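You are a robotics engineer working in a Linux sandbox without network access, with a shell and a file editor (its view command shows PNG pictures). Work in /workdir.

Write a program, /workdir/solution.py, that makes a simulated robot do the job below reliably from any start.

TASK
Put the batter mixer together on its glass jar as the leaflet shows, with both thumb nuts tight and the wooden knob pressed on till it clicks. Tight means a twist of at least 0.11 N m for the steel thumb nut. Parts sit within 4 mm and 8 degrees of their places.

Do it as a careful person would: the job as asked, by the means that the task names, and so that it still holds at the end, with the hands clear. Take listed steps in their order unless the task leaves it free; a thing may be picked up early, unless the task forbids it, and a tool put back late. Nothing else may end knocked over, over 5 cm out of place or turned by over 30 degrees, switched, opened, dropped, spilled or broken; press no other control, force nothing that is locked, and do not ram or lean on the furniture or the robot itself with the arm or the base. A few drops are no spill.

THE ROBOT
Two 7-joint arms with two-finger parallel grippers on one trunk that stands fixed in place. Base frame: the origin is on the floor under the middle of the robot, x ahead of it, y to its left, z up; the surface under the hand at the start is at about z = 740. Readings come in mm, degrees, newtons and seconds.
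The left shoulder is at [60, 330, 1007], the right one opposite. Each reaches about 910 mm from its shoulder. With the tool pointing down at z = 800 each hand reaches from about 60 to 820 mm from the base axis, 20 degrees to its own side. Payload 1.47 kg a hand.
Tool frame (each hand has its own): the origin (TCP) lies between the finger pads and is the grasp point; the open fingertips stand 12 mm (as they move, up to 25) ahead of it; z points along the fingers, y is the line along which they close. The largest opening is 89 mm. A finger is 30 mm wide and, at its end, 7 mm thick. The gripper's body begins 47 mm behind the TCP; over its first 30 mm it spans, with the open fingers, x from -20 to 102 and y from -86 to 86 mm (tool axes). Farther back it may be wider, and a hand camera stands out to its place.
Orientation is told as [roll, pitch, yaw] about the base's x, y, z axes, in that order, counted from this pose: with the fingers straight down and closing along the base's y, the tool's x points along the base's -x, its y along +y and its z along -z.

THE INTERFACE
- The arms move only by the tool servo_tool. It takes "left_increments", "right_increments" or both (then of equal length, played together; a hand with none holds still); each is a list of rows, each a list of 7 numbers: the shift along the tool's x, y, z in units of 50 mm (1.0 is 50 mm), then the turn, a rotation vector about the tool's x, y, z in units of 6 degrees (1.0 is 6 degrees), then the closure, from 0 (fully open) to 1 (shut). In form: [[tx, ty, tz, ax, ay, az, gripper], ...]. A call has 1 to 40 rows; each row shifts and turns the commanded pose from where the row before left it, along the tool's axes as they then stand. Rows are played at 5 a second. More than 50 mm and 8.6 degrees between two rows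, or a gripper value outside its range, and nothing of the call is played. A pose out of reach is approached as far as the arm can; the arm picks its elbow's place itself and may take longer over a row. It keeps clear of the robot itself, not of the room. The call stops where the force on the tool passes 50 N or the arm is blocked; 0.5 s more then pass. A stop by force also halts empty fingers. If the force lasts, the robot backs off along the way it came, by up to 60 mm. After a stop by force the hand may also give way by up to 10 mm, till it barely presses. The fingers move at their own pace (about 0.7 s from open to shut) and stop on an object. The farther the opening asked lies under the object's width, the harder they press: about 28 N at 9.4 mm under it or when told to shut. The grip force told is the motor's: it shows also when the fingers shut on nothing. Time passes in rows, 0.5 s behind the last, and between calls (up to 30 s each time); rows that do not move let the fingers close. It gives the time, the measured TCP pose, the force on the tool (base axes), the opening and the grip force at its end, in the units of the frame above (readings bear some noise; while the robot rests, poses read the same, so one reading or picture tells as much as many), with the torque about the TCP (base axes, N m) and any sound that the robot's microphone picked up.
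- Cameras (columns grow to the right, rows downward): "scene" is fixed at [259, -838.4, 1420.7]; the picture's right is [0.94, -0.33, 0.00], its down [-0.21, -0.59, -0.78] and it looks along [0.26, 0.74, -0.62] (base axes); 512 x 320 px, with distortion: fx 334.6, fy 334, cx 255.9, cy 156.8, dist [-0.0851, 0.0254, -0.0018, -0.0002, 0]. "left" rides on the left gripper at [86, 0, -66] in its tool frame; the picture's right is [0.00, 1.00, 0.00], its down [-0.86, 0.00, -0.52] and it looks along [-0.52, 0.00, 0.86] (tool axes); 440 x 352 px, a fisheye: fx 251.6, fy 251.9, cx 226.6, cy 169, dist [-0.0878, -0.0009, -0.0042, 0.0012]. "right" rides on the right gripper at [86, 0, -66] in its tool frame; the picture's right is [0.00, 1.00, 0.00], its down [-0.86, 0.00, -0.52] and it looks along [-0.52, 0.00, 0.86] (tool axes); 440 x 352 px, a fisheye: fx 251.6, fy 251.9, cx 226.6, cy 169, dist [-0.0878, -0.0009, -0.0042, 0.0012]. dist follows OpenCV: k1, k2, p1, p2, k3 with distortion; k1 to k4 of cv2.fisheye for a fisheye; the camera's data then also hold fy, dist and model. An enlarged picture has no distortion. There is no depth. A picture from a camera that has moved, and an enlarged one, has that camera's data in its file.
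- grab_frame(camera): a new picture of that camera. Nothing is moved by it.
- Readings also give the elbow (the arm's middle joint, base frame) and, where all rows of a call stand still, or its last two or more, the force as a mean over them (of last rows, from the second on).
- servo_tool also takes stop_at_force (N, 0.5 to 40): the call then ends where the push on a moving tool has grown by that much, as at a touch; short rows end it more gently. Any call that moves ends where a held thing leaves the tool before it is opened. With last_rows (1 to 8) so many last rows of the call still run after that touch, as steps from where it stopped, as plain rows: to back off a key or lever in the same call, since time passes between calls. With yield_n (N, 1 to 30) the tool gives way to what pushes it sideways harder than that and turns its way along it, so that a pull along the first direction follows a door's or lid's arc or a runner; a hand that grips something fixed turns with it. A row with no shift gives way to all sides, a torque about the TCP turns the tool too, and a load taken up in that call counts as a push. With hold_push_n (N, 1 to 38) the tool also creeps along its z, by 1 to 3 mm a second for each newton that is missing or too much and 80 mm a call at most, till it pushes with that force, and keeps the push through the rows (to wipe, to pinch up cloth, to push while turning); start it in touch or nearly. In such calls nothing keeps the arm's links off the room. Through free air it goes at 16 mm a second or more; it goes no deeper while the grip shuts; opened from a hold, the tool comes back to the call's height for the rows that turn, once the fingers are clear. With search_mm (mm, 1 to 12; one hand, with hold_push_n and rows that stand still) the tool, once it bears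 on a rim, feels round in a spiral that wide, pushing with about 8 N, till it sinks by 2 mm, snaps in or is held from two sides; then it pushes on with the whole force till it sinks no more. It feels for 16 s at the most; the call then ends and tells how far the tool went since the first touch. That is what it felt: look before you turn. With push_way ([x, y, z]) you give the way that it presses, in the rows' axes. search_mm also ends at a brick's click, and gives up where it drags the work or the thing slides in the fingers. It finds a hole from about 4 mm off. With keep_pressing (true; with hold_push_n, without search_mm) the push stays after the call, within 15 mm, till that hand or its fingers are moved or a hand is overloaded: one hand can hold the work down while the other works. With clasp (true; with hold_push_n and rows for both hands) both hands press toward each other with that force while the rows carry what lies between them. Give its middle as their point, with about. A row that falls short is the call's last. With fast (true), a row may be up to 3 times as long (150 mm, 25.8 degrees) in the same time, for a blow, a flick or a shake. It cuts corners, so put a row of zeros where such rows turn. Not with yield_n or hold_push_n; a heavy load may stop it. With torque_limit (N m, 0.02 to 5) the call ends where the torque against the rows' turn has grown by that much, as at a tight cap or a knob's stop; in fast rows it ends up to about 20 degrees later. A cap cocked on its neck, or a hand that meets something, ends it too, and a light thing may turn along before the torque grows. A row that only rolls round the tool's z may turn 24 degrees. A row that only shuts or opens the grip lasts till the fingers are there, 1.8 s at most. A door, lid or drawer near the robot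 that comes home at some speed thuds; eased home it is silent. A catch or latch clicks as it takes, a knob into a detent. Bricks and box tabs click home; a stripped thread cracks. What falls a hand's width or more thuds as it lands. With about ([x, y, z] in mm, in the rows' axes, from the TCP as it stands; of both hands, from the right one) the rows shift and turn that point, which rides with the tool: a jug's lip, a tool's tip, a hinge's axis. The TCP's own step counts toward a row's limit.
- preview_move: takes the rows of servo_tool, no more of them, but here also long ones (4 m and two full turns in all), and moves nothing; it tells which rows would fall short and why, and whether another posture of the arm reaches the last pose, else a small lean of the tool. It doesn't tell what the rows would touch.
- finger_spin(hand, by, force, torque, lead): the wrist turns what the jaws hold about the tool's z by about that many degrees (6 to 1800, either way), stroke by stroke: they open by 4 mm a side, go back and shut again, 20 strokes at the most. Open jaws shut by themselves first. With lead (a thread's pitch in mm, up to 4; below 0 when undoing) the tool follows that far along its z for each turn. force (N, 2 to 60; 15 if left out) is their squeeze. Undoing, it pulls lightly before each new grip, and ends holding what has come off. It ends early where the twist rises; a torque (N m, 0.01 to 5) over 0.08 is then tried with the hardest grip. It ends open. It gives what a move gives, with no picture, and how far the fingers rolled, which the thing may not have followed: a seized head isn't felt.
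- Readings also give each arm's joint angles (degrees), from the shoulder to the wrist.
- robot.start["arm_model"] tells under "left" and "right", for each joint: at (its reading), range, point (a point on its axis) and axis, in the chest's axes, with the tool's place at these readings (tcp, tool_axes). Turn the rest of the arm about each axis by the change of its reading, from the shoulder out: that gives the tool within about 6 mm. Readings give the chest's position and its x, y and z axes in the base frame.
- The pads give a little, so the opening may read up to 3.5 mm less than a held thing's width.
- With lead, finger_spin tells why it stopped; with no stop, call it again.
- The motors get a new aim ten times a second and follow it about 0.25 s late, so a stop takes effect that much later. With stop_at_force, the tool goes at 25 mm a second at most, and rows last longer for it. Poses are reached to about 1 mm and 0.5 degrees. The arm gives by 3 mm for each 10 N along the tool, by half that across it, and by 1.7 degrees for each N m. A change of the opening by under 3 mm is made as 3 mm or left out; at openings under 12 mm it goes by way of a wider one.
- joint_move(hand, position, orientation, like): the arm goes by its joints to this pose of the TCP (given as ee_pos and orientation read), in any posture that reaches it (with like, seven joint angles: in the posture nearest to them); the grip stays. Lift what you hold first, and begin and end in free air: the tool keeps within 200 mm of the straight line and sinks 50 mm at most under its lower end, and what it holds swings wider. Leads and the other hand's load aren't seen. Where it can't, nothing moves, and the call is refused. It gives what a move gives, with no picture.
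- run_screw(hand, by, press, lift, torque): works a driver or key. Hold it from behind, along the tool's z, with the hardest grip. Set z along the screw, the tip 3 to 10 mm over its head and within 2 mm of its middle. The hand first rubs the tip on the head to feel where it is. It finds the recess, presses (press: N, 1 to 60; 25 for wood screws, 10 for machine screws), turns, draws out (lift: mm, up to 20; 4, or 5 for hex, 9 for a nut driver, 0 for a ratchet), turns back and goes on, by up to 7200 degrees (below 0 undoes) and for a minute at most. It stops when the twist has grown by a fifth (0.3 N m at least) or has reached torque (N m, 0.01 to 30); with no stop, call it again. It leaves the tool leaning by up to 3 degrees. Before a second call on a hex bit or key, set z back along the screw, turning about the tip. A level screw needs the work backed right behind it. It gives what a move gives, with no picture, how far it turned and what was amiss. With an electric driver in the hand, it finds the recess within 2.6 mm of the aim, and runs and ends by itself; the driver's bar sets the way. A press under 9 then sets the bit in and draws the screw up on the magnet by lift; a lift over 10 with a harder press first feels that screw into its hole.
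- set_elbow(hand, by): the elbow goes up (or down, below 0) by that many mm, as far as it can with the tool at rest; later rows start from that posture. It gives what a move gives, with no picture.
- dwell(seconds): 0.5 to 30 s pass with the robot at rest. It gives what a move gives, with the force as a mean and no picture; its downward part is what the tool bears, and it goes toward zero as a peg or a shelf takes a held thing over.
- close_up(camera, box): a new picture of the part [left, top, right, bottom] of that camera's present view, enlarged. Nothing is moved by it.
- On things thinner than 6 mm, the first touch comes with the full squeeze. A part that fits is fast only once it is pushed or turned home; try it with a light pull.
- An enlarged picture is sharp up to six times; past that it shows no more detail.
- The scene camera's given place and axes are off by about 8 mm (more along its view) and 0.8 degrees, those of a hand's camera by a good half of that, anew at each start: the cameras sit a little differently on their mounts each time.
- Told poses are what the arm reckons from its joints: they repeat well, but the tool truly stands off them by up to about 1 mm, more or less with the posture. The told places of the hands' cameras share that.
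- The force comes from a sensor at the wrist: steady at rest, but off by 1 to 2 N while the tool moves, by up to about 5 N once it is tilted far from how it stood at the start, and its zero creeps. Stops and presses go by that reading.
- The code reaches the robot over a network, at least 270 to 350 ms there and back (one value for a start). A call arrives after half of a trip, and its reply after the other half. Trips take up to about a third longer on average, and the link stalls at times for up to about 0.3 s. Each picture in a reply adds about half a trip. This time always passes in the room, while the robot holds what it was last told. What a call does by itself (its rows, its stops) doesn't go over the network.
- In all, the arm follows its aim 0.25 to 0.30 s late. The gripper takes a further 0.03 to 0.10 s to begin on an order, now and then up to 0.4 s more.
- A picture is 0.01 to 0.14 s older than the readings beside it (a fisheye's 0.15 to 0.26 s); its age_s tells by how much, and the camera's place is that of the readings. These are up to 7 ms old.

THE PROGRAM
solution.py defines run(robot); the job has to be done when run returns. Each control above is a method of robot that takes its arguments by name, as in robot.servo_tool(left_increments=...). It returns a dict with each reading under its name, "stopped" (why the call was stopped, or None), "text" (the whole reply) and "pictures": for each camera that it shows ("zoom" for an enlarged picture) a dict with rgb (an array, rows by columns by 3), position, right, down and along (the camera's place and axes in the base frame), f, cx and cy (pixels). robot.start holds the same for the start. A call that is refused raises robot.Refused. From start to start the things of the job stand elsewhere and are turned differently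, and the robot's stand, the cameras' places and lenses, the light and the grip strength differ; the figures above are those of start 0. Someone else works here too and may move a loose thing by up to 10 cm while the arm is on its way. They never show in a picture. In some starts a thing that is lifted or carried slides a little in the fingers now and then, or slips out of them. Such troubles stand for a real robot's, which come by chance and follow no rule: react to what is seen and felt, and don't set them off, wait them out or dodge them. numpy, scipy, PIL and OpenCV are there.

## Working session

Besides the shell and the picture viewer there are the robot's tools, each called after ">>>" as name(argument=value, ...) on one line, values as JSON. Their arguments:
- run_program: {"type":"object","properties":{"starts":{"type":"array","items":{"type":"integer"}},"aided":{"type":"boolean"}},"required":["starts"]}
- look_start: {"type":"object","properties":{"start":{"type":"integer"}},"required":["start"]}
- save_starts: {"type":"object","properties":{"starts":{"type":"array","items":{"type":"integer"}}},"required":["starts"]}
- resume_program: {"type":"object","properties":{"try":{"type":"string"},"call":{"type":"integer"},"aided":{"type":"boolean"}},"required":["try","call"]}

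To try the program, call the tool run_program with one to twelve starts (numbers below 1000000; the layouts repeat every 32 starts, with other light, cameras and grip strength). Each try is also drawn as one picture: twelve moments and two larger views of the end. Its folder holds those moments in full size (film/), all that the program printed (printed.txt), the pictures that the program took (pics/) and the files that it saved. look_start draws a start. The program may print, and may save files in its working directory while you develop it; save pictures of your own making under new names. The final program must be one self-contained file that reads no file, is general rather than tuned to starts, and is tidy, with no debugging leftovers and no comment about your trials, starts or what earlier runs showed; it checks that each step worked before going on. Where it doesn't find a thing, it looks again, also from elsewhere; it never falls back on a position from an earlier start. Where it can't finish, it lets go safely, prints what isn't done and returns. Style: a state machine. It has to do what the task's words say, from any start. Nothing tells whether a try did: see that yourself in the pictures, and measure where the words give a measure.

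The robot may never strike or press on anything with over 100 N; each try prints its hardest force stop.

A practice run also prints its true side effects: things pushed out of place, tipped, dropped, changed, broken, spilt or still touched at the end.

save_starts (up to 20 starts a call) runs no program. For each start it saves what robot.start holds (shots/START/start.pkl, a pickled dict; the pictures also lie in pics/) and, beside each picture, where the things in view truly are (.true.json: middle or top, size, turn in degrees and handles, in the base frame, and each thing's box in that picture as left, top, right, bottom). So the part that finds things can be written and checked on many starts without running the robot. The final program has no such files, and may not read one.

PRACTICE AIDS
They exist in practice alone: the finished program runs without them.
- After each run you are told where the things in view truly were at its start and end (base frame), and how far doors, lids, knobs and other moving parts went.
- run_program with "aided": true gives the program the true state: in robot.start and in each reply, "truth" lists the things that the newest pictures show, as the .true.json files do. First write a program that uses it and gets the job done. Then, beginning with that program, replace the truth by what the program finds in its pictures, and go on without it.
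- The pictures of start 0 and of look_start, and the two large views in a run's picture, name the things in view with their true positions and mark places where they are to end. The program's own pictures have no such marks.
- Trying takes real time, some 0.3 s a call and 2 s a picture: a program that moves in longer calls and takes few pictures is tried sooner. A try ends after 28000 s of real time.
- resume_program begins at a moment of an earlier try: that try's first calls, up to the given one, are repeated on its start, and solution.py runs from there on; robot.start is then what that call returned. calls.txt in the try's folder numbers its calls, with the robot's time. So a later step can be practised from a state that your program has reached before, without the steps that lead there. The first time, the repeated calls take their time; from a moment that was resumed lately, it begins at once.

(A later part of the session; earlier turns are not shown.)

```bash
cd /workdir && wc -l src/*.py && cat build.sh && cat src/00_head.py src/10_geometry.py src/20_shape.py
```

```text
    12 src/00_head.py
    84 src/10_geometry.py
   106 src/20_shape.py
   148 src/25_parts.py
   305 src/30_vision.py
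   167 src/35_survey.py
    72 src/40_kin.py
    51 src/42_hand.py
   110 src/43_world.py
   291 src/45_arm.py
   138 src/60_grasp.py
   551 src/70_job.py
  2035 total
#!/bin/bash
# ./build.sh '{"stop":"plate"}'  -> dev build;  ./build.sh final -> clean build
cd /workdir
if [ "$1" = final ]; then cat src/*.py > solution.py; else echo "${1:-{\}}" > dev/cfg.json; cat src/*.py dev/debug.py > solution.py; fi
python3 -m py_compile solution.py && rm -rf __pycache__ && wc -l solution.py
import collections
import contextlib
import functools
import itertools
import operator

import cv2
import numpy as np
from scipy.spatial import cKDTree
from scipy.spatial.transform import Rotation


# ---------------------------------------------------------------- geometry

X, Y, Z = np.eye(3)
first = operator.itemgetter(0)


def unit(v):
    v = np.asarray(v, float)
    return v / (np.linalg.norm(v, axis=-1, keepdims=True) + 1e-12)


def norm(v):
    return float(np.linalg.norm(v))


def turn(axis, degrees):
    """Rotation matrix about an axis."""
    return cv2.Rodrigues(unit(axis) * np.radians(degrees))[0]


def rotvec(R):
    """Rotation vector of a matrix, in degrees."""
    return Rotation.from_matrix(R).as_rotvec(degrees=True)


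def pose(p=(0, 0, 0), R=np.eye(3)):
    T = np.eye(4)
    T[:3, :3], T[:3, 3] = R, p
    return T


def inv(T):
    return pose(-T[:3, :3].T @ T[:3, 3], T[:3, :3].T)


def apply(T, points):
    return np.asarray(points, float) @ T[:3, :3].T + T[:3, 3]


def shifted(T, by):
    return pose(T[:3, 3] + by, T[:3, :3])


def frame(z, x=X):
    """Rotation with this z axis and its x axis as near to x as can be."""
    z = unit(z)
    y = np.cross(z, x)
    y = unit(y if norm(y) > 1e-6 else np.cross(z, np.roll(x, 1)))
    return np.column_stack([np.cross(y, z), y, z])


def heading(degrees):
    return np.array([np.cos(np.radians(degrees)), np.sin(np.radians(degrees)), 0.0])


def bearing(v):
    return float(np.degrees(np.arctan2(v[1], v[0])))


def angle(a, b):
    return float(np.degrees(np.arccos(np.clip(unit(a) @ unit(b), -1, 1))))


def wrap(degrees, period=360.0):
    return (degrees + period / 2) % period - period / 2


def downward(side, lean=0.0):
    """Tool pointing down, its camera towards the bearing `side` and its fingers leaning that way."""
    return frame(-Z, heading(side)) @ turn(Y, lean)


def turn_between(A, B):
    """Degrees by which two poses are turned against each other."""
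    return float(np.degrees(np.arccos(np.clip(((A[:3, :3] * B[:3, :3]).sum() - 1) / 2, -1, 1))))


def between(A, B, count):
    """Poses in equal steps along the straight way from A, ending with B."""
    shift, spin = B[:3, 3] - A[:3, 3], rotvec(A[:3, :3].T @ B[:3, :3])
    return [pose(A[:3, 3] + share * shift, A[:3, :3] @ turn(spin, share * norm(spin)))
            for share in np.arange(1, count + 1) / count]


# ---------------------------------------------------------------- shapes

def ring(radius, z, at=(0, 0), n=40, phase=0.0):
    a = np.radians(phase) + np.arange(n) * 2 * np.pi / n
    return np.column_stack([at[0] + radius * np.cos(a), at[1] + radius * np.sin(a), np.full(n, float(z))])


def square(side, z, at=(0, 0)):
    return ring(side / 2 ** 0.5, z, at, 4, 45)


def slot(x0, x1, radius, z):
    """Outline of a bar along x with round ends."""
    a = np.radians(np.linspace(-90, 90, 13))
    end = np.column_stack([radius * np.cos(a), radius * np.sin(a), np.zeros(13)])
    return np.vstack([end + [x1, 0, z], -end + [x0, 0, z]])


def teeth(count, root, tip, root_width, tip_width, z, phase=0.0):
    foot = (root ** 2 - root_width ** 2 / 4) ** 0.5
    tooth = np.array([[foot, -root_width / 2, z], [tip, -tip_width / 2, z],
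                      [tip, tip_width / 2, z], [foot, root_width / 2, z]])
    return np.vstack([tooth @ turn(Z, phase + 360 * i / count).T for i in range(count)])


class Shape:
    """A rigid thing as triangles, which hide, and points on the edges that a camera may see.

    Each edge point has the edge's direction and the normals of the two faces that meet there.
    A sharp edge shows whenever one of them faces the camera, any other only as an outline.
    """

    def __init__(self, step):
        self.step = step
        self.triangles = np.zeros((0, 3, 3))
        self.edges = np.zeros((0, 4, 3))
        self.sharp = np.zeros(0, bool)

    def middle(self):
        return self.edges[:, 0].mean(0)

    def _edges(self, starts, ends, normals, others, sharp):
        for a, b, n, m, s in zip(starts, ends, normals, others, np.broadcast_to(sharp, len(starts))):
            count = max(1, round(norm(b - a) / self.step))
            rows = [[a + (b - a) * (i + 0.5) / count, unit(b - a), n, m] for i in range(count)]
            self.edges = np.concatenate([self.edges, rows])
            self.sharp = np.r_[self.sharp, [s] * count]

    def solid(self, rings, smooth=False, caps=(True, True)):
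        """Add the body spanned by these rings; a cap that is False is buried in another body."""
        rings = np.array(rings)
        ahead = np.roll(rings, -1, axis=1)
        axis = unit(np.cross(rings[0], ahead[0]).sum(0))
        sides = unit(np.cross(ahead[:-1] - rings[:-1], rings[1:] - rings[:-1]))
        faces = [np.broadcast_to(-axis, rings[0].shape), *sides, np.broadcast_to(axis, rings[0].shape)]
        for i in range(len(rings)):
            if (i > 0 or caps[0]) and (i < len(rings) - 1 or caps[1]):
                self._edges(rings[i], ahead[i], faces[i], faces[i + 1], (faces[i] * faces[i + 1]).sum(1) < 0.93)
        for i, side in enumerate(sides):
            self._edges(rings[i], rings[i + 1], side, np.roll(side, 1, axis=0), not smooth)
            self._faces(rings[i], ahead[i], ahead[i + 1])
            self._faces(rings[i], ahead[i + 1], rings[i + 1])
        self._faces(ahead[0], rings[0], rings[0].mean(0))
        self._faces(rings[-1], ahead[-1], rings[-1].mean(0))
        return self

    def _faces(self, *corners):
        self.triangles = np.concatenate([self.triangles, np.stack(np.broadcast_arrays(*corners), axis=1)])

    def round(self, profile, at=(0, 0), n=24, caps=(True, True)):
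        """Add a turned body from (radius, z) pairs."""
        return self.solid([ring(r, z, at, n) for r, z in profile], True, caps)

    def wire(self, path, radius):
        for a, b in zip(path[:-1], path[1:]):
            T = pose(a, frame(b - a))
            self.solid([apply(T, ring(radius, z, n=8)) for z in (0, norm(b - a))], True, (False, False))
        return self

    def hole(self, outline, normal=Z):
        """Add the mouth of a hole in a flat face."""
        normals = np.broadcast_to(normal, outline.shape)
        self._edges(outline, np.roll(outline, -1, axis=0), normals, normals, True)
        return self

    def outline(self, eye):
        """Indices of the edge points that face an eye, given in the shape's frame."""
        look = unit(eye - self.edges[:, 0])
        a, b = (look * self.edges[:, 2]).sum(1), (look * self.edges[:, 3]).sum(1)
        shown = np.where(self.sharp, np.maximum(a, b) > 0.02, a * b < 0)
        return np.flatnonzero(shown & (np.abs((look * self.edges[:, 1]).sum(1)) < 0.95))

    def hides(self, eye, points):
        """Which points, given in the shape's frame, lie behind it as seen from the eye."""
        a, b, c = (self.triangles - eye).transpose(1, 0, 2)
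        normal = np.cross(b - a, c - a)
        depth = (normal * a).sum(1)
        front = depth < 0
        a, b, c, normal, depth = a[front], b[front], c[front], normal[front], depth[front]
        rays = points - eye
        inside = (rays @ np.cross(a, b).T <= 0) & (rays @ np.cross(b, c).T <= 0) & (rays @ np.cross(c, a).T <= 0)
        short = rays - 0.6 * unit(rays)
        return (inside & (short @ normal.T < depth)).any(1)
```

```bash
cd /workdir && cat src/25_parts.py src/30_vision.py
```

```text
# ---------------------------------------------------------------- the kit (mm)
# Each part has its origin in the middle of its underside and z along the way it goes on.
# The jar and the plate share their x and y: the bridge runs along x, the beaters stand at -y.

SHAFTS = ((-26, -16), (26, -16))
POSTS = ((-50, 9), (50, 9))
AXLE = (0, 9)
JAR_HEIGHT, SOCKET_TOP, SOCKET_FLOOR = 110, 24, 8
PLATE_TOP, SPACER_TOP, AXLE_TOP, STUD_TOP = 6, 19, 28, 40
BRIDGE_THICK, NUT_THICK, GEAR_THICK = 8, 14, 12
HUB_TOP, RED_TOP = 38, 54
CRANK_ARM, CRANK_THICK, CRANK_PIN_TOP = 23, 14, 30
BEATER_LENGTH, KNOB_HEIGHT, NUT_WIDTH, NUT_COLLAR, THREAD_PITCH = 126, 36, 26.1, 4, 1.0
BRASS_TEETH, BRASS_PHASE, RED_TEETH, RED_PHASE = 14, 7.7, 28, 3.8
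BOARD_THICK, BOARD_HALF = 12, np.array([170, 430])
LEAFLET_WIDTH, LEAFLET_HEIGHT, LEAFLET_LEAN = 420, 297, 27


def jar_shape():
    shape = Shape(2.5)
    for at in SHAFTS:
        shape.round([(8, 6), (8, SOCKET_TOP)], at, caps=(False, True)).hole(ring(5.2, SOCKET_TOP, at, 20))
    for radius, z in ((60.9, JAR_HEIGHT), (55.8, JAR_HEIGHT), (61.7, 7.5)):
        shape.hole(ring(radius, z, n=64))
    return shape


def beater_shape():
    shape = Shape(2).round([(1, 0), (2.9, 2), (2.9, 18)], n=12, caps=(True, False))
    shape.round([(4.4, 18), (4.4, 107.2)], n=12)
    shape.solid([square(5.9, 107.2), square(5.9, 121.3), square(2.4, BEATER_LENGTH)], caps=(False, True))
    loop = np.array([[3.8, 0, 21.5], [14, 0, 23.6], [18.6, 0, 27], [20.1, 0, 31.7], [20.1, 0, 59.2], [3.8, 0, 80]])
    for quarter in range(4):
        shape.wire(loop @ turn(Z, 90 * quarter).T, 1.35)
    return shape


def plate_shape():
    shape = Shape(2.5).solid([ring(63, 0), ring(63, PLATE_TOP)], True)
    for at in SHAFTS:
        shape.hole(ring(4.8, PLATE_TOP, at, 20))
    for at in POSTS:
        shape.round([(7, PLATE_TOP), (7, SPACER_TOP)], at, 20, (False, True))
        shape.round([(3, SPACER_TOP), (3, STUD_TOP - 1.5), (2, STUD_TOP)], at, 12, (False, True))
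    return shape.round([(5, PLATE_TOP), (5, AXLE_TOP - 1.5), (3.5, AXLE_TOP)], AXLE, 16, (False, True))


def brass_shape():
    shape = Shape(1.2).solid([teeth(BRASS_TEETH, 10.5, 12.7, 2.7, 1.2, z, BRASS_PHASE) for z in (0, GEAR_THICK)], True)
    return shape.hole(square(6.8, GEAR_THICK)).hole(square(6.8, 0), -Z)


def red_shape():
    shape = Shape(1.8).solid([teeth(RED_TEETH, 22.6, 24.7, 3.1, 1.3, z, RED_PHASE) for z in (0, GEAR_THICK)], True)
    shape.round([(9, GEAR_THICK), (9, HUB_TOP - 1.2), (8, HUB_TOP)], n=32, caps=(False, True))
    return shape.solid([square(10, HUB_TOP), square(10, RED_TOP - 3), square(7, RED_TOP)], caps=(False, True))


def bridge_shape():
    shape = Shape(2).solid([slot(-48.8, 48.8, 14, z) for z in (0, BRIDGE_THICK)], True)
    for x, _ in POSTS:
        shape.hole(ring(3.55, BRIDGE_THICK, (x, 0), 16))
    return shape.hole(ring(9.6, BRIDGE_THICK, n=32))


def nut_shape():
    shape = Shape(1.2).solid([ring(13.5, z, n=12) for z in (NUT_COLLAR, NUT_THICK)])
    shape.round([(7, 0), (7, NUT_COLLAR)], caps=(True, False))
    return shape.hole(ring(3.83, NUT_THICK, n=12)).hole(ring(3.83, 0, n=12), -Z)


def crank_shape():
    shape = Shape(1.5).solid([slot(-23.9, 23.9, 11, z) for z in (0, CRANK_THICK)], True)
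    shape.hole(square(10.25, CRANK_THICK, (-CRANK_ARM, 0)))
    return shape.round([(3, CRANK_THICK), (3, CRANK_PIN_TOP - 1.2), (2, CRANK_PIN_TOP)], (CRANK_ARM, 0), 16, (False, True))


def knob_shape():
    return Shape(1.5).round([(9, 0), (9, 17), (12.5, 21), (12.5, 31), (8, KNOB_HEIGHT)], n=32)


def stand_shape():
    return Shape(1.5).round([(12, 0), (12, 16)], n=32).hole(ring(4.6, 16, n=16))


def rails_shape():
    """The two rails on which the bridge is laid out, in the bridge's frame."""
    shape = Shape(2)
    for x in (-28, 28):
        shape.solid([square(1, z) * [5, 36, 1] + [x, 0, 0] for z in (-8, 0)])
    return shape


def drum(radius):
    """A gear's wheel without its teeth."""
    return Shape(1.5).round([(radius, 0), (radius, GEAR_THICK)], n=32)


def attitudes(tilts, bearings, spins=(0,)):
    """Rotations that tip z by each tilt towards each of so many bearings, after each spin about z."""
    return [turn(Z, 360 * i / bearings) @ turn(Y, tilt) @ turn(Z, spin)
            for tilt in tilts for i in range(bearings if tilt % 180 else 1) for spin in spins]


class Kind:
    """What is known of one kind of part.

    core: height of its middle on its own axis. lies: the ways in which it is looked for.
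    plain: its shape as seen from afar. phases, spins: turns about its axis for a first and a last fit.
    bulk: points that its edges leave out.
    """

    def __init__(self, name, shape, colour, core, lies, plain=None, phases=(0,), spins=(0,), bulk=()):
        self.name, self.shape, self.colour, self.lies = name, shape, colour, lies
        self.plain, self.phases, self.spins = plain or shape, phases, spins
        self.core = np.array([0.0, 0.0, core])
        points = np.vstack([shape.edges[:, 0], *bulk])
        self.cloud = points[np.unique(np.round(points / 2.5), axis=0, return_index=True)[1]]
        self.radius = float(np.linalg.norm(self.cloud - self.core, axis=1).max())


@functools.cache
def kit():
    level = attitudes([0], 1, range(0, 360, 6))
    any_side = attitudes([0, 180], 1) + attitudes([20, 160], 8) + attitudes([40, 60, 80, 100, 120, 140], 18)
    one_side = attitudes([0], 1) + attitudes([20], 8) + attitudes([40, 60, 85], 18)
    brass_pitch, red_pitch = 360 / BRASS_TEETH, 360 / RED_TEETH
    kinds = [
        Kind("jar", jar_shape(), "green", 12, level, bulk=[ring(61, z, n=64) for z in range(15, JAR_HEIGHT, 8)]),
        Kind("plate", plate_shape(), "grey", 6, level,
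             bulk=[ring(r, PLATE_TOP, n=r) for r in range(8, 60, 8)] + [ring(55, -5.5)]),
        Kind("red gear", red_shape(), "red", 9, one_side, drum(23.7).round([(9, GEAR_THICK), (9, HUB_TOP)]),
             np.arange(3) * red_pitch / 3, np.arange(7) * red_pitch),
        Kind("bridge", bridge_shape(), "green", 4, level[:30]),
        Kind("crank", crank_shape(), "green", 9,
             [turn(Z, yaw) @ turn(Y, tilt) for yaw in range(0, 360, 10) for tilt in (0, 22, -22)]),
        Kind("brass gear", brass_shape(), "yellow", 6, one_side, drum(12),
             np.arange(4) * brass_pitch / 4, np.arange(7) * brass_pitch),
        Kind("beater", beater_shape(), "grey", 63, attitudes([92, 106], 72, (0, 45)), spins=range(0, 90, 15)),
        Kind("thumb nut", nut_shape(), "grey", 8, any_side, spins=range(0, 30, 6)),
        Kind("knob", knob_shape(), "wood", 20,
             attitudes([0, 180], 1) + attitudes([25], 8) + attitudes([50, 80, 110], 24)),
        Kind("stand", stand_shape(), "wood", 12, level[:1]),
        Kind("rails", rails_shape(), None, -4, ()),
    ]
    return {kind.name: kind for kind in kinds}


# ---------------------------------------------------------------- vision

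STRAY = 0.25


def camera_pose(picture):
    R = np.column_stack([picture["right"], picture["down"], picture["along"]])
    return pose(picture["position"], frame(R[:, 2], R[:, 0]))


def lens_project(lens, q):
    """Pixels of points, given in the camera's frame, through a picture's lens."""
    x, y = q[..., 0] / q[..., 2], q[..., 1] / q[..., 2]
    if lens.get("model") == "fisheye":
        r = np.hypot(x, y) + 1e-9
        t = np.arctan(r)
        scale = t * (1 + sum(k * t ** (2 * i + 2) for i, k in enumerate(lens["dist"]))) / r
        x, y = x * scale, y * scale
    return np.stack([lens["cx"] + lens["f"] * x, lens["cy"] + lens.get("fy", lens["f"]) * y], axis=-1)


def sample(image, pixels):
    pixels = np.asarray(pixels, np.float32)
    return cv2.remap(image, pixels[..., 0], pixels[..., 1], cv2.INTER_LINEAR, borderMode=cv2.BORDER_REPLICATE)


def tones(rgb):
    """Brightness, red against green and yellow against blue, on a scale that shadows only shift."""
    log = np.log(cv2.GaussianBlur(rgb.astype(np.float32), (0, 0), 0.9) + 20)
    return log @ np.float32([[0.33, 0.9, 0.5], [0.33, -0.9, 0.5], [0.33, 0, -1]])


def slopes(tone):
    dx, dy = cv2.Sobel(tone, cv2.CV_32F, 1, 0, scale=0.125), cv2.Sobel(tone, cv2.CV_32F, 0, 1, scale=0.125)
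    return dx, dy, float(np.median(np.sqrt((dx ** 2 + dy ** 2).sum(2))))


def edge_maps(tone, spread):
    """For each of eight directions, from 0 to 1, whether an edge lies across it within `spread` pixels."""
    dx, dy, grain = slopes(tone)
    total = (dx ** 2 + dy ** 2).sum(2) + 1e-12
    disc = cv2.getStructuringElement(cv2.MORPH_ELLIPSE, (2 * spread + 1,) * 2)
    maps = []
    for a in np.arange(8, dtype=np.float32) * np.float32(np.pi / 8):
        across = ((dx * np.cos(a) + dy * np.sin(a)) ** 2).sum(2)
        strength = across / (across + min(0.008 + 2.5 * grain, 0.035) ** 2) * (across / total) ** 3
        maps.append(cv2.GaussianBlur(cv2.dilate(strength, disc), (0, 0), 0.4 + 0.5 * spread))
    return np.array(maps)


def stencil(pixels, normals, count):
    """(direction, row, column) of some edge points, picked so that no one direction outweighs the rest."""
    ways = np.round(np.arctan2(normals[:, 1], normals[:, 0]) / (np.pi / 8)).astype(int) % 8
    share = np.cumsum(np.bincount(ways, minlength=8)[ways] ** -0.5)
    picked = np.searchsorted(share, (np.arange(count) + 0.5) / count * share[-1])
    return np.column_stack([ways[picked], np.round(pixels[picked, ::-1]).astype(int)])


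def slide(maps, points, height, width):
    """Mean of the maps under a stencil, for each shift of it over a window."""
    total = np.zeros((height, width), np.uint16)
    for layer, row, column in points:
        total += maps[layer, row:row + height, column:column + width]
    return total / np.float32(255 * len(points))


class View:
    """An enlarged picture with the place of its camera, and the things that are in the way."""

    def __init__(self, picture, name, told, correction, screens=()):
        self.name, self.rgb = name, picture["rgb"]
        self.lens = {key: picture[key] for key in ("f", "cx", "cy")}
        self.told, self.screens = told, list(screens)
        self.camera = self.told @ correction
        self.tone = tones(self.rgb)
        self.dx, self.dy, self.grain = slopes(self.tone)

    @property
    def eye(self):
        return self.camera[:3, 3]

    def project(self, points):
        return lens_project(self.lens, apply(inv(self.camera), points))

    def ray(self, pixel):
        pixel = np.asarray(pixel, float)
        flat = (pixel - [self.lens["cx"], self.lens["cy"]]) / self.lens["f"]
        return unit(np.concatenate([flat, np.ones(flat.shape[:-1] + (1,))], axis=-1) @ self.camera[:3, :3].T)

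    def on_level(self, pixel, z):
        ray = self.ray(pixel)
        return self.eye + ray * (z - self.eye[2]) / ray[..., 2:]

    def scale(self, point):
        """Pixels per millimetre at a point."""
        return self.lens["f"] / apply(inv(self.camera), point)[2]

    def inside(self, pixels, margin=3):
        return ((pixels > margin) & (pixels < np.array(self.rgb.shape[1::-1]) - 1 - margin)).all(-1)

    def visible(self, shape, T):
        """Edge points of a shape at T that this view shows: places, pixels and normals in the picture."""
        eye = apply(inv(T), self.eye)
        edges = shape.edges[shape.outline(eye)]
        edges = edges[~shape.hides(eye, edges[:, 0])]
        points = apply(T, edges[:, 0])
        keep = self.inside(self.project(points))
        for screen, at in self.screens:
            if screen is not shape or norm(at[:3, 3] - T[:3, 3]) > 20:
                keep &= ~screen.hides(apply(inv(at), self.eye), apply(inv(at), points))
        points, along = points[keep], edges[keep, 1] @ T[:3, :3].T
        pixels = self.project(points)
        tangents = unit(self.project(points + 0.1 * along) - pixels)
        return points, pixels, tangents[:, ::-1] * [1, -1]

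    def edge_profile(self, pixels, normals, reach):
        """Strength of the picture's edges across each normal, at whole pixels from -reach to reach."""
        steps = np.arange(-reach, reach + 1)[None, :, None]
        at = pixels[:, None] + steps * normals[:, None]
        side = normals[:, None, ::-1] * [1.2, -1.2]
        dx = (sample(self.dx, at - side) + sample(self.dx, at + side)) / 2
        dy = (sample(self.dy, at - side) + sample(self.dy, at + side)) / 2
        nx, ny = normals[:, 0, None, None], normals[:, 1, None, None]
        across, along = ((dx * nx + dy * ny) ** 2).sum(2), ((dy * nx - dx * ny) ** 2).sum(2)
        return np.sqrt(across) * (across / (across + along + 1e-12)) ** 2

    def match(self, pixels, normals, reach):
        """Offset along each normal to the likeliest edge within reach, and the trust in it."""
        steps = int(np.ceil(reach)) + 2
        profile = self.edge_profile(pixels, normals, steps)
        left, middle, right = profile[:, :-2], profile[:, 1:-1], profile[:, 2:]
        offsets = np.arange(1 - steps, steps) + 0.5 * (right - left) / np.maximum(2 * middle - left - right, 1e-9)
        trust = middle ** 2 / (middle ** 2 + (0.008 + 2.5 * self.grain) ** 2) * (middle > left) * (middle >= right)
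        best = (trust * np.sqrt(middle) * np.exp(-(np.minimum(np.abs(offsets), 99) / reach) ** 2)).argmax(1)
        rows = np.arange(len(best))
        return np.clip(offsets[rows, best], -steps, steps), trust[rows, best]


def twist(step, about):
    """Small motion from (shift, turn in radians) about a point."""
    R = cv2.Rodrigues(np.array(step[3:], float))[0]
    return pose(about + step[:3] - R @ about, R)


def edge_terms(view, shape, T, reach):
    """Misfit in mm of the visible edge points, their weights, the points and the misfit's direction."""
    points, pixels, normals = view.visible(shape, T)
    if len(points) < 4:
        return np.zeros(0), np.zeros(0), np.zeros((0, 3)), np.zeros((0, 3))
    scale, firm = view.scale(T[:3, 3]), 0.3 / max(0.15, reach / 2) ** 2
    reach = max(reach * scale, 1.6)
    offsets, trust = view.match(pixels, normals, reach)
    local = apply(inv(view.camera), points)
    slope = np.column_stack([normals, -(normals * local[:, :2]).sum(1) / local[:, 2]])
    slope = slope * (view.lens["f"] / local[:, 2:] / scale) @ view.camera[:3, :3].T
    return offsets / scale, firm * trust / (1 + (offsets / (0.5 * reach)) ** 2) ** 2, points, slope


def agreement(views, shape, T, strays=None):
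    """Share of the visible edge points that lie on an edge of the pictures."""
    hits = []
    for i, view in enumerate(views):
        _, pixels, normals = view.visible(shape, T if strays is None else shifted(T, strays[i]))
        if len(pixels):
            offsets, trust = view.match(pixels, normals, 2.5)
            hits.append(trust * np.exp(-(offsets / max(1.2, 0.25 * view.scale(T[:3, 3]))) ** 2))
    hits = np.concatenate(hits or [[]])
    return float(hits.sum() / (len(hits) + 10))


class Prior:
    """What is known of a pose T beforehand: six spreads, in mm and degrees, along and about the axes of `about`."""

    def __init__(self, T, spread, about=None):
        self.T, self.spread, self.about = T, np.array(spread, float), T if about is None else about

    def terms(self, T):
        """Firmness of the prior, and the motion about its point that would bring T onto it."""
        axes, point, move = np.kron(np.eye(2), self.about[:3, :3]), self.about[:3, 3], self.T @ inv(T)
        firm = axes @ np.diag(np.r_[self.spread[:3], np.radians(self.spread[3:])] ** -2.0) @ axes.T
        return firm, np.r_[apply(move, point) - point, np.radians(rotvec(move[:3, :3]))]


def refine(views, shape, T, reaches, prior=None):
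    """(agreement, pose) at which a shape lies on the edges of the views; each camera's place may stray a little."""
    strays = np.zeros((len(views), 3))
    steady = (STRAY if len(views) > 1 else 0.01) ** -2
    for reach in reaches:
        pivot = apply(T, shape.middle) if prior is None else prior.about[:3, 3]
        H = np.diag([0.3 / reach ** 2] * 3 + [60 / reach ** 2] * 3 + [steady] * strays.size)
        g = np.r_[np.zeros(6), -steady * strays.ravel()]
        for i, view in enumerate(views):
            misfit, weight, points, slope = edge_terms(view, shape, shifted(T, strays[i]), reach)
            J = np.zeros((len(misfit), len(g)))
            J[:, :6], J[:, 6 + 3 * i:9 + 3 * i] = np.hstack([slope, np.cross(points - pivot, slope)]), slope
            H, g = H + J.T @ (J * weight[:, None]), g + J.T @ (weight * misfit)
        if prior is not None:
            firm, off = prior.terms(T)
            H[:6, :6] += firm
            g[:6] += firm @ off
        step = np.linalg.solve(H, g)
        T, strays = twist(step[:6], pivot) @ T, strays + step[6:].reshape(-1, 3)
    return agreement(views, shape, T, strays), T


def sweep(views, shape, core, rotations, centre, span, keep, axes=np.eye(3)):
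    """The best few of the poses with these rotations whose core lies within span of centre, along three axes."""
    pitch = max(0.7, float(np.prod(span) / 700) ** (1 / 3))
    grid = list(itertools.product(*[np.arange(-(s // pitch), s // pitch + 1) * pitch for s in span])) @ axes.T
    sheets = []
    for view in views:
        zoom = min(1.0, 1.5 / pitch / view.scale(centre))
        tone = cv2.resize(view.tone, None, fx=zoom, fy=zoom, interpolation=cv2.INTER_AREA)
        moves = np.round((view.project(centre + grid) - view.project(centre)) * zoom).astype(int)
        pad = int(np.abs(moves).max()) + 1
        maps = np.pad(edge_maps(tone, 1), ((0, 0), (pad, pad + 1), (pad, pad + 1)), constant_values=0.1)
        sheets.append((view, zoom, pad, (maps * 255).astype(np.uint8), moves + pad))
    found = []
    for R in rotations:
        T, score = pose(centre - R @ core, R), np.zeros(len(grid))
        for view, zoom, pad, maps, moves in sheets:
            _, pixels, normals = view.visible(shape, T)
            if len(pixels) > 10:
                fit = slide(maps, stencil((pixels + 0.5) * zoom - 0.5, normals, 80), 2 * pad + 1, 2 * pad + 1)
                score += fit[moves[:, 1], moves[:, 0]]
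        found.append((score.max(), shifted(T, grid[score.argmax()])))
    return [T for _, T in sorted(found, key=lambda f: -f[0])[:keep]]


def best_fit(views, shape, starts, reaches, prior=None):
    """(agreement, pose) of the best of the fits from several starts."""
    return max((refine(views, shape, T, reaches, prior) for T in starts), key=first)


def best_spin(views, kind, T):
    """Fit from a pose that is right but for the turn about the part's axis."""
    turned = [T @ pose(R=turn(Z, spin)) for spin in kind.spins]
    turned.sort(key=lambda S: -agreement(views, kind.shape, S))
    return best_fit(views, kind.shape, turned[:4], (0.8, 0.6, 0.5, 0.4, 0.3))


def track(views, kind, prior, reach=2.0, turns=(np.eye(3),)):
    """(agreement, pose) of a part that is within `reach` of where it is expected, after one of some turns."""
    starts = [prior.T @ pose(R=R) for R in turns]
    return best_fit(views, kind.shape, starts, np.geomspace(reach, 0.35, 7), prior)


def seek(views, kind, prior, turns, span=(3, 3, 4)):
    """As track, for a part that may be farther off."""
    starts = sweep(views, kind.shape, kind.core, [prior.T[:3, :3] @ R for R in turns], apply(prior.T, kind.core), span, 4)
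    return best_fit(views, kind.shape, [prior.T, *starts], np.geomspace(1.5, 0.35, 8), prior)


def recognise(views, kind, centre, span):
    """(agreement, pose) of a part that lies anyhow near a place."""
    rotations = [R @ turn(Z, phase) for R in kind.lies for phase in kind.phases]
    starts = sweep(views, kind.shape, kind.core, rotations, centre, span, 8)
    fits = [refine(views, kind.shape, T, (3, 2, 2, 1.5, 1, 1, 0.7)) for T in starts]
    fits.sort(key=lambda fit: -fit[0])
    return max((best_spin(views, kind, T) for _, T in fits[:2]), key=first)


def identify(views, kind, centre, span=(14, 14, 16)):
    """As recognise, but one of the board's wooden stands does not pass for the knob."""
    score, T = recognise(views, kind, centre, span)
    if kind.name == "knob":
        score -= 2 * max(0, recognise(views, kit()["stand"], centre, span)[0] - score)
    return score, T


def track_held(view, kind, expected, pads):
    """(agreement, pose) of a part in the jaws, where it may have slid along the pads or swung about them."""
    score, T = track([view], kind, Prior(expected, (0.5, 0.15, 0.4, 0.15, 1, 1), pads))
    swings = [turn(pads[:3, 1], swing) @ expected[:3, :3] for swing in range(-40, 41, 4)]
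    pivot = apply(inv(expected), pads[:3, 3])
    starts = sweep([view], kind.shape, pivot, swings, pads[:3, 3], (12, 0, 16), 3, pads[:3, :3])
    slid = max((track([view], kind, Prior(S, (2, 0.15, 2, 0.15, 4, 1), pads)) for S in [T, *starts]), key=first)
    return slid if slid[0] > 1.1 * score else (score, T)


def calibrate(views, kind, seen):
    """The camera's true place on its mount, as a correction, from many views of one thing at rest.

    seen: the pose that the thing seems to have in each view.
    """
    shape, T, correction = kind.shape, seen[0], inv(views[0].told) @ views[0].camera
    size = 12 + 3 * len(views)
    firm = np.r_[[1e-3] * 3, [1] * 3, [4.0 ** -2] * 3, [0.008 ** -2] * 3, [STRAY ** -2] * (size - 12)]
    strays = np.array([apply(T, kind.core) - apply(S, kind.core) for S in seen])
    for reach in (2, 2, 1.5, 1, 0.7, 0.5, 0.5, 0.4):
        H = np.diag(firm)
        g = -firm * np.r_[np.zeros(6), correction[:3, 3], np.radians(rotvec(correction[:3, :3])), strays.ravel()]
        for i, view in enumerate(views):
            view.camera = shifted(view.told @ correction, strays[i])
            misfit, weight, points, slope = edge_terms(view, shape, T, reach)
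            R, J = view.camera[:3, :3], np.zeros((len(misfit), size))
            J[:, :12] = np.hstack([slope, np.cross(points - T[:3, 3], slope), -slope @ R, -np.cross(points - view.eye, slope) @ R])
            J[:, 12 + 3 * i:15 + 3 * i] = -slope
            H, g = H + J.T @ (J * weight[:, None]), g + J.T @ (weight * misfit)
        step = np.linalg.solve(H, g)
        T, correction = twist(step[:6], T[:3, 3]) @ T, correction @ twist(step[6:12], np.zeros(3))
        strays += step[12:].reshape(-1, 3)
    return correction, T, float(np.abs(strays).max())
```

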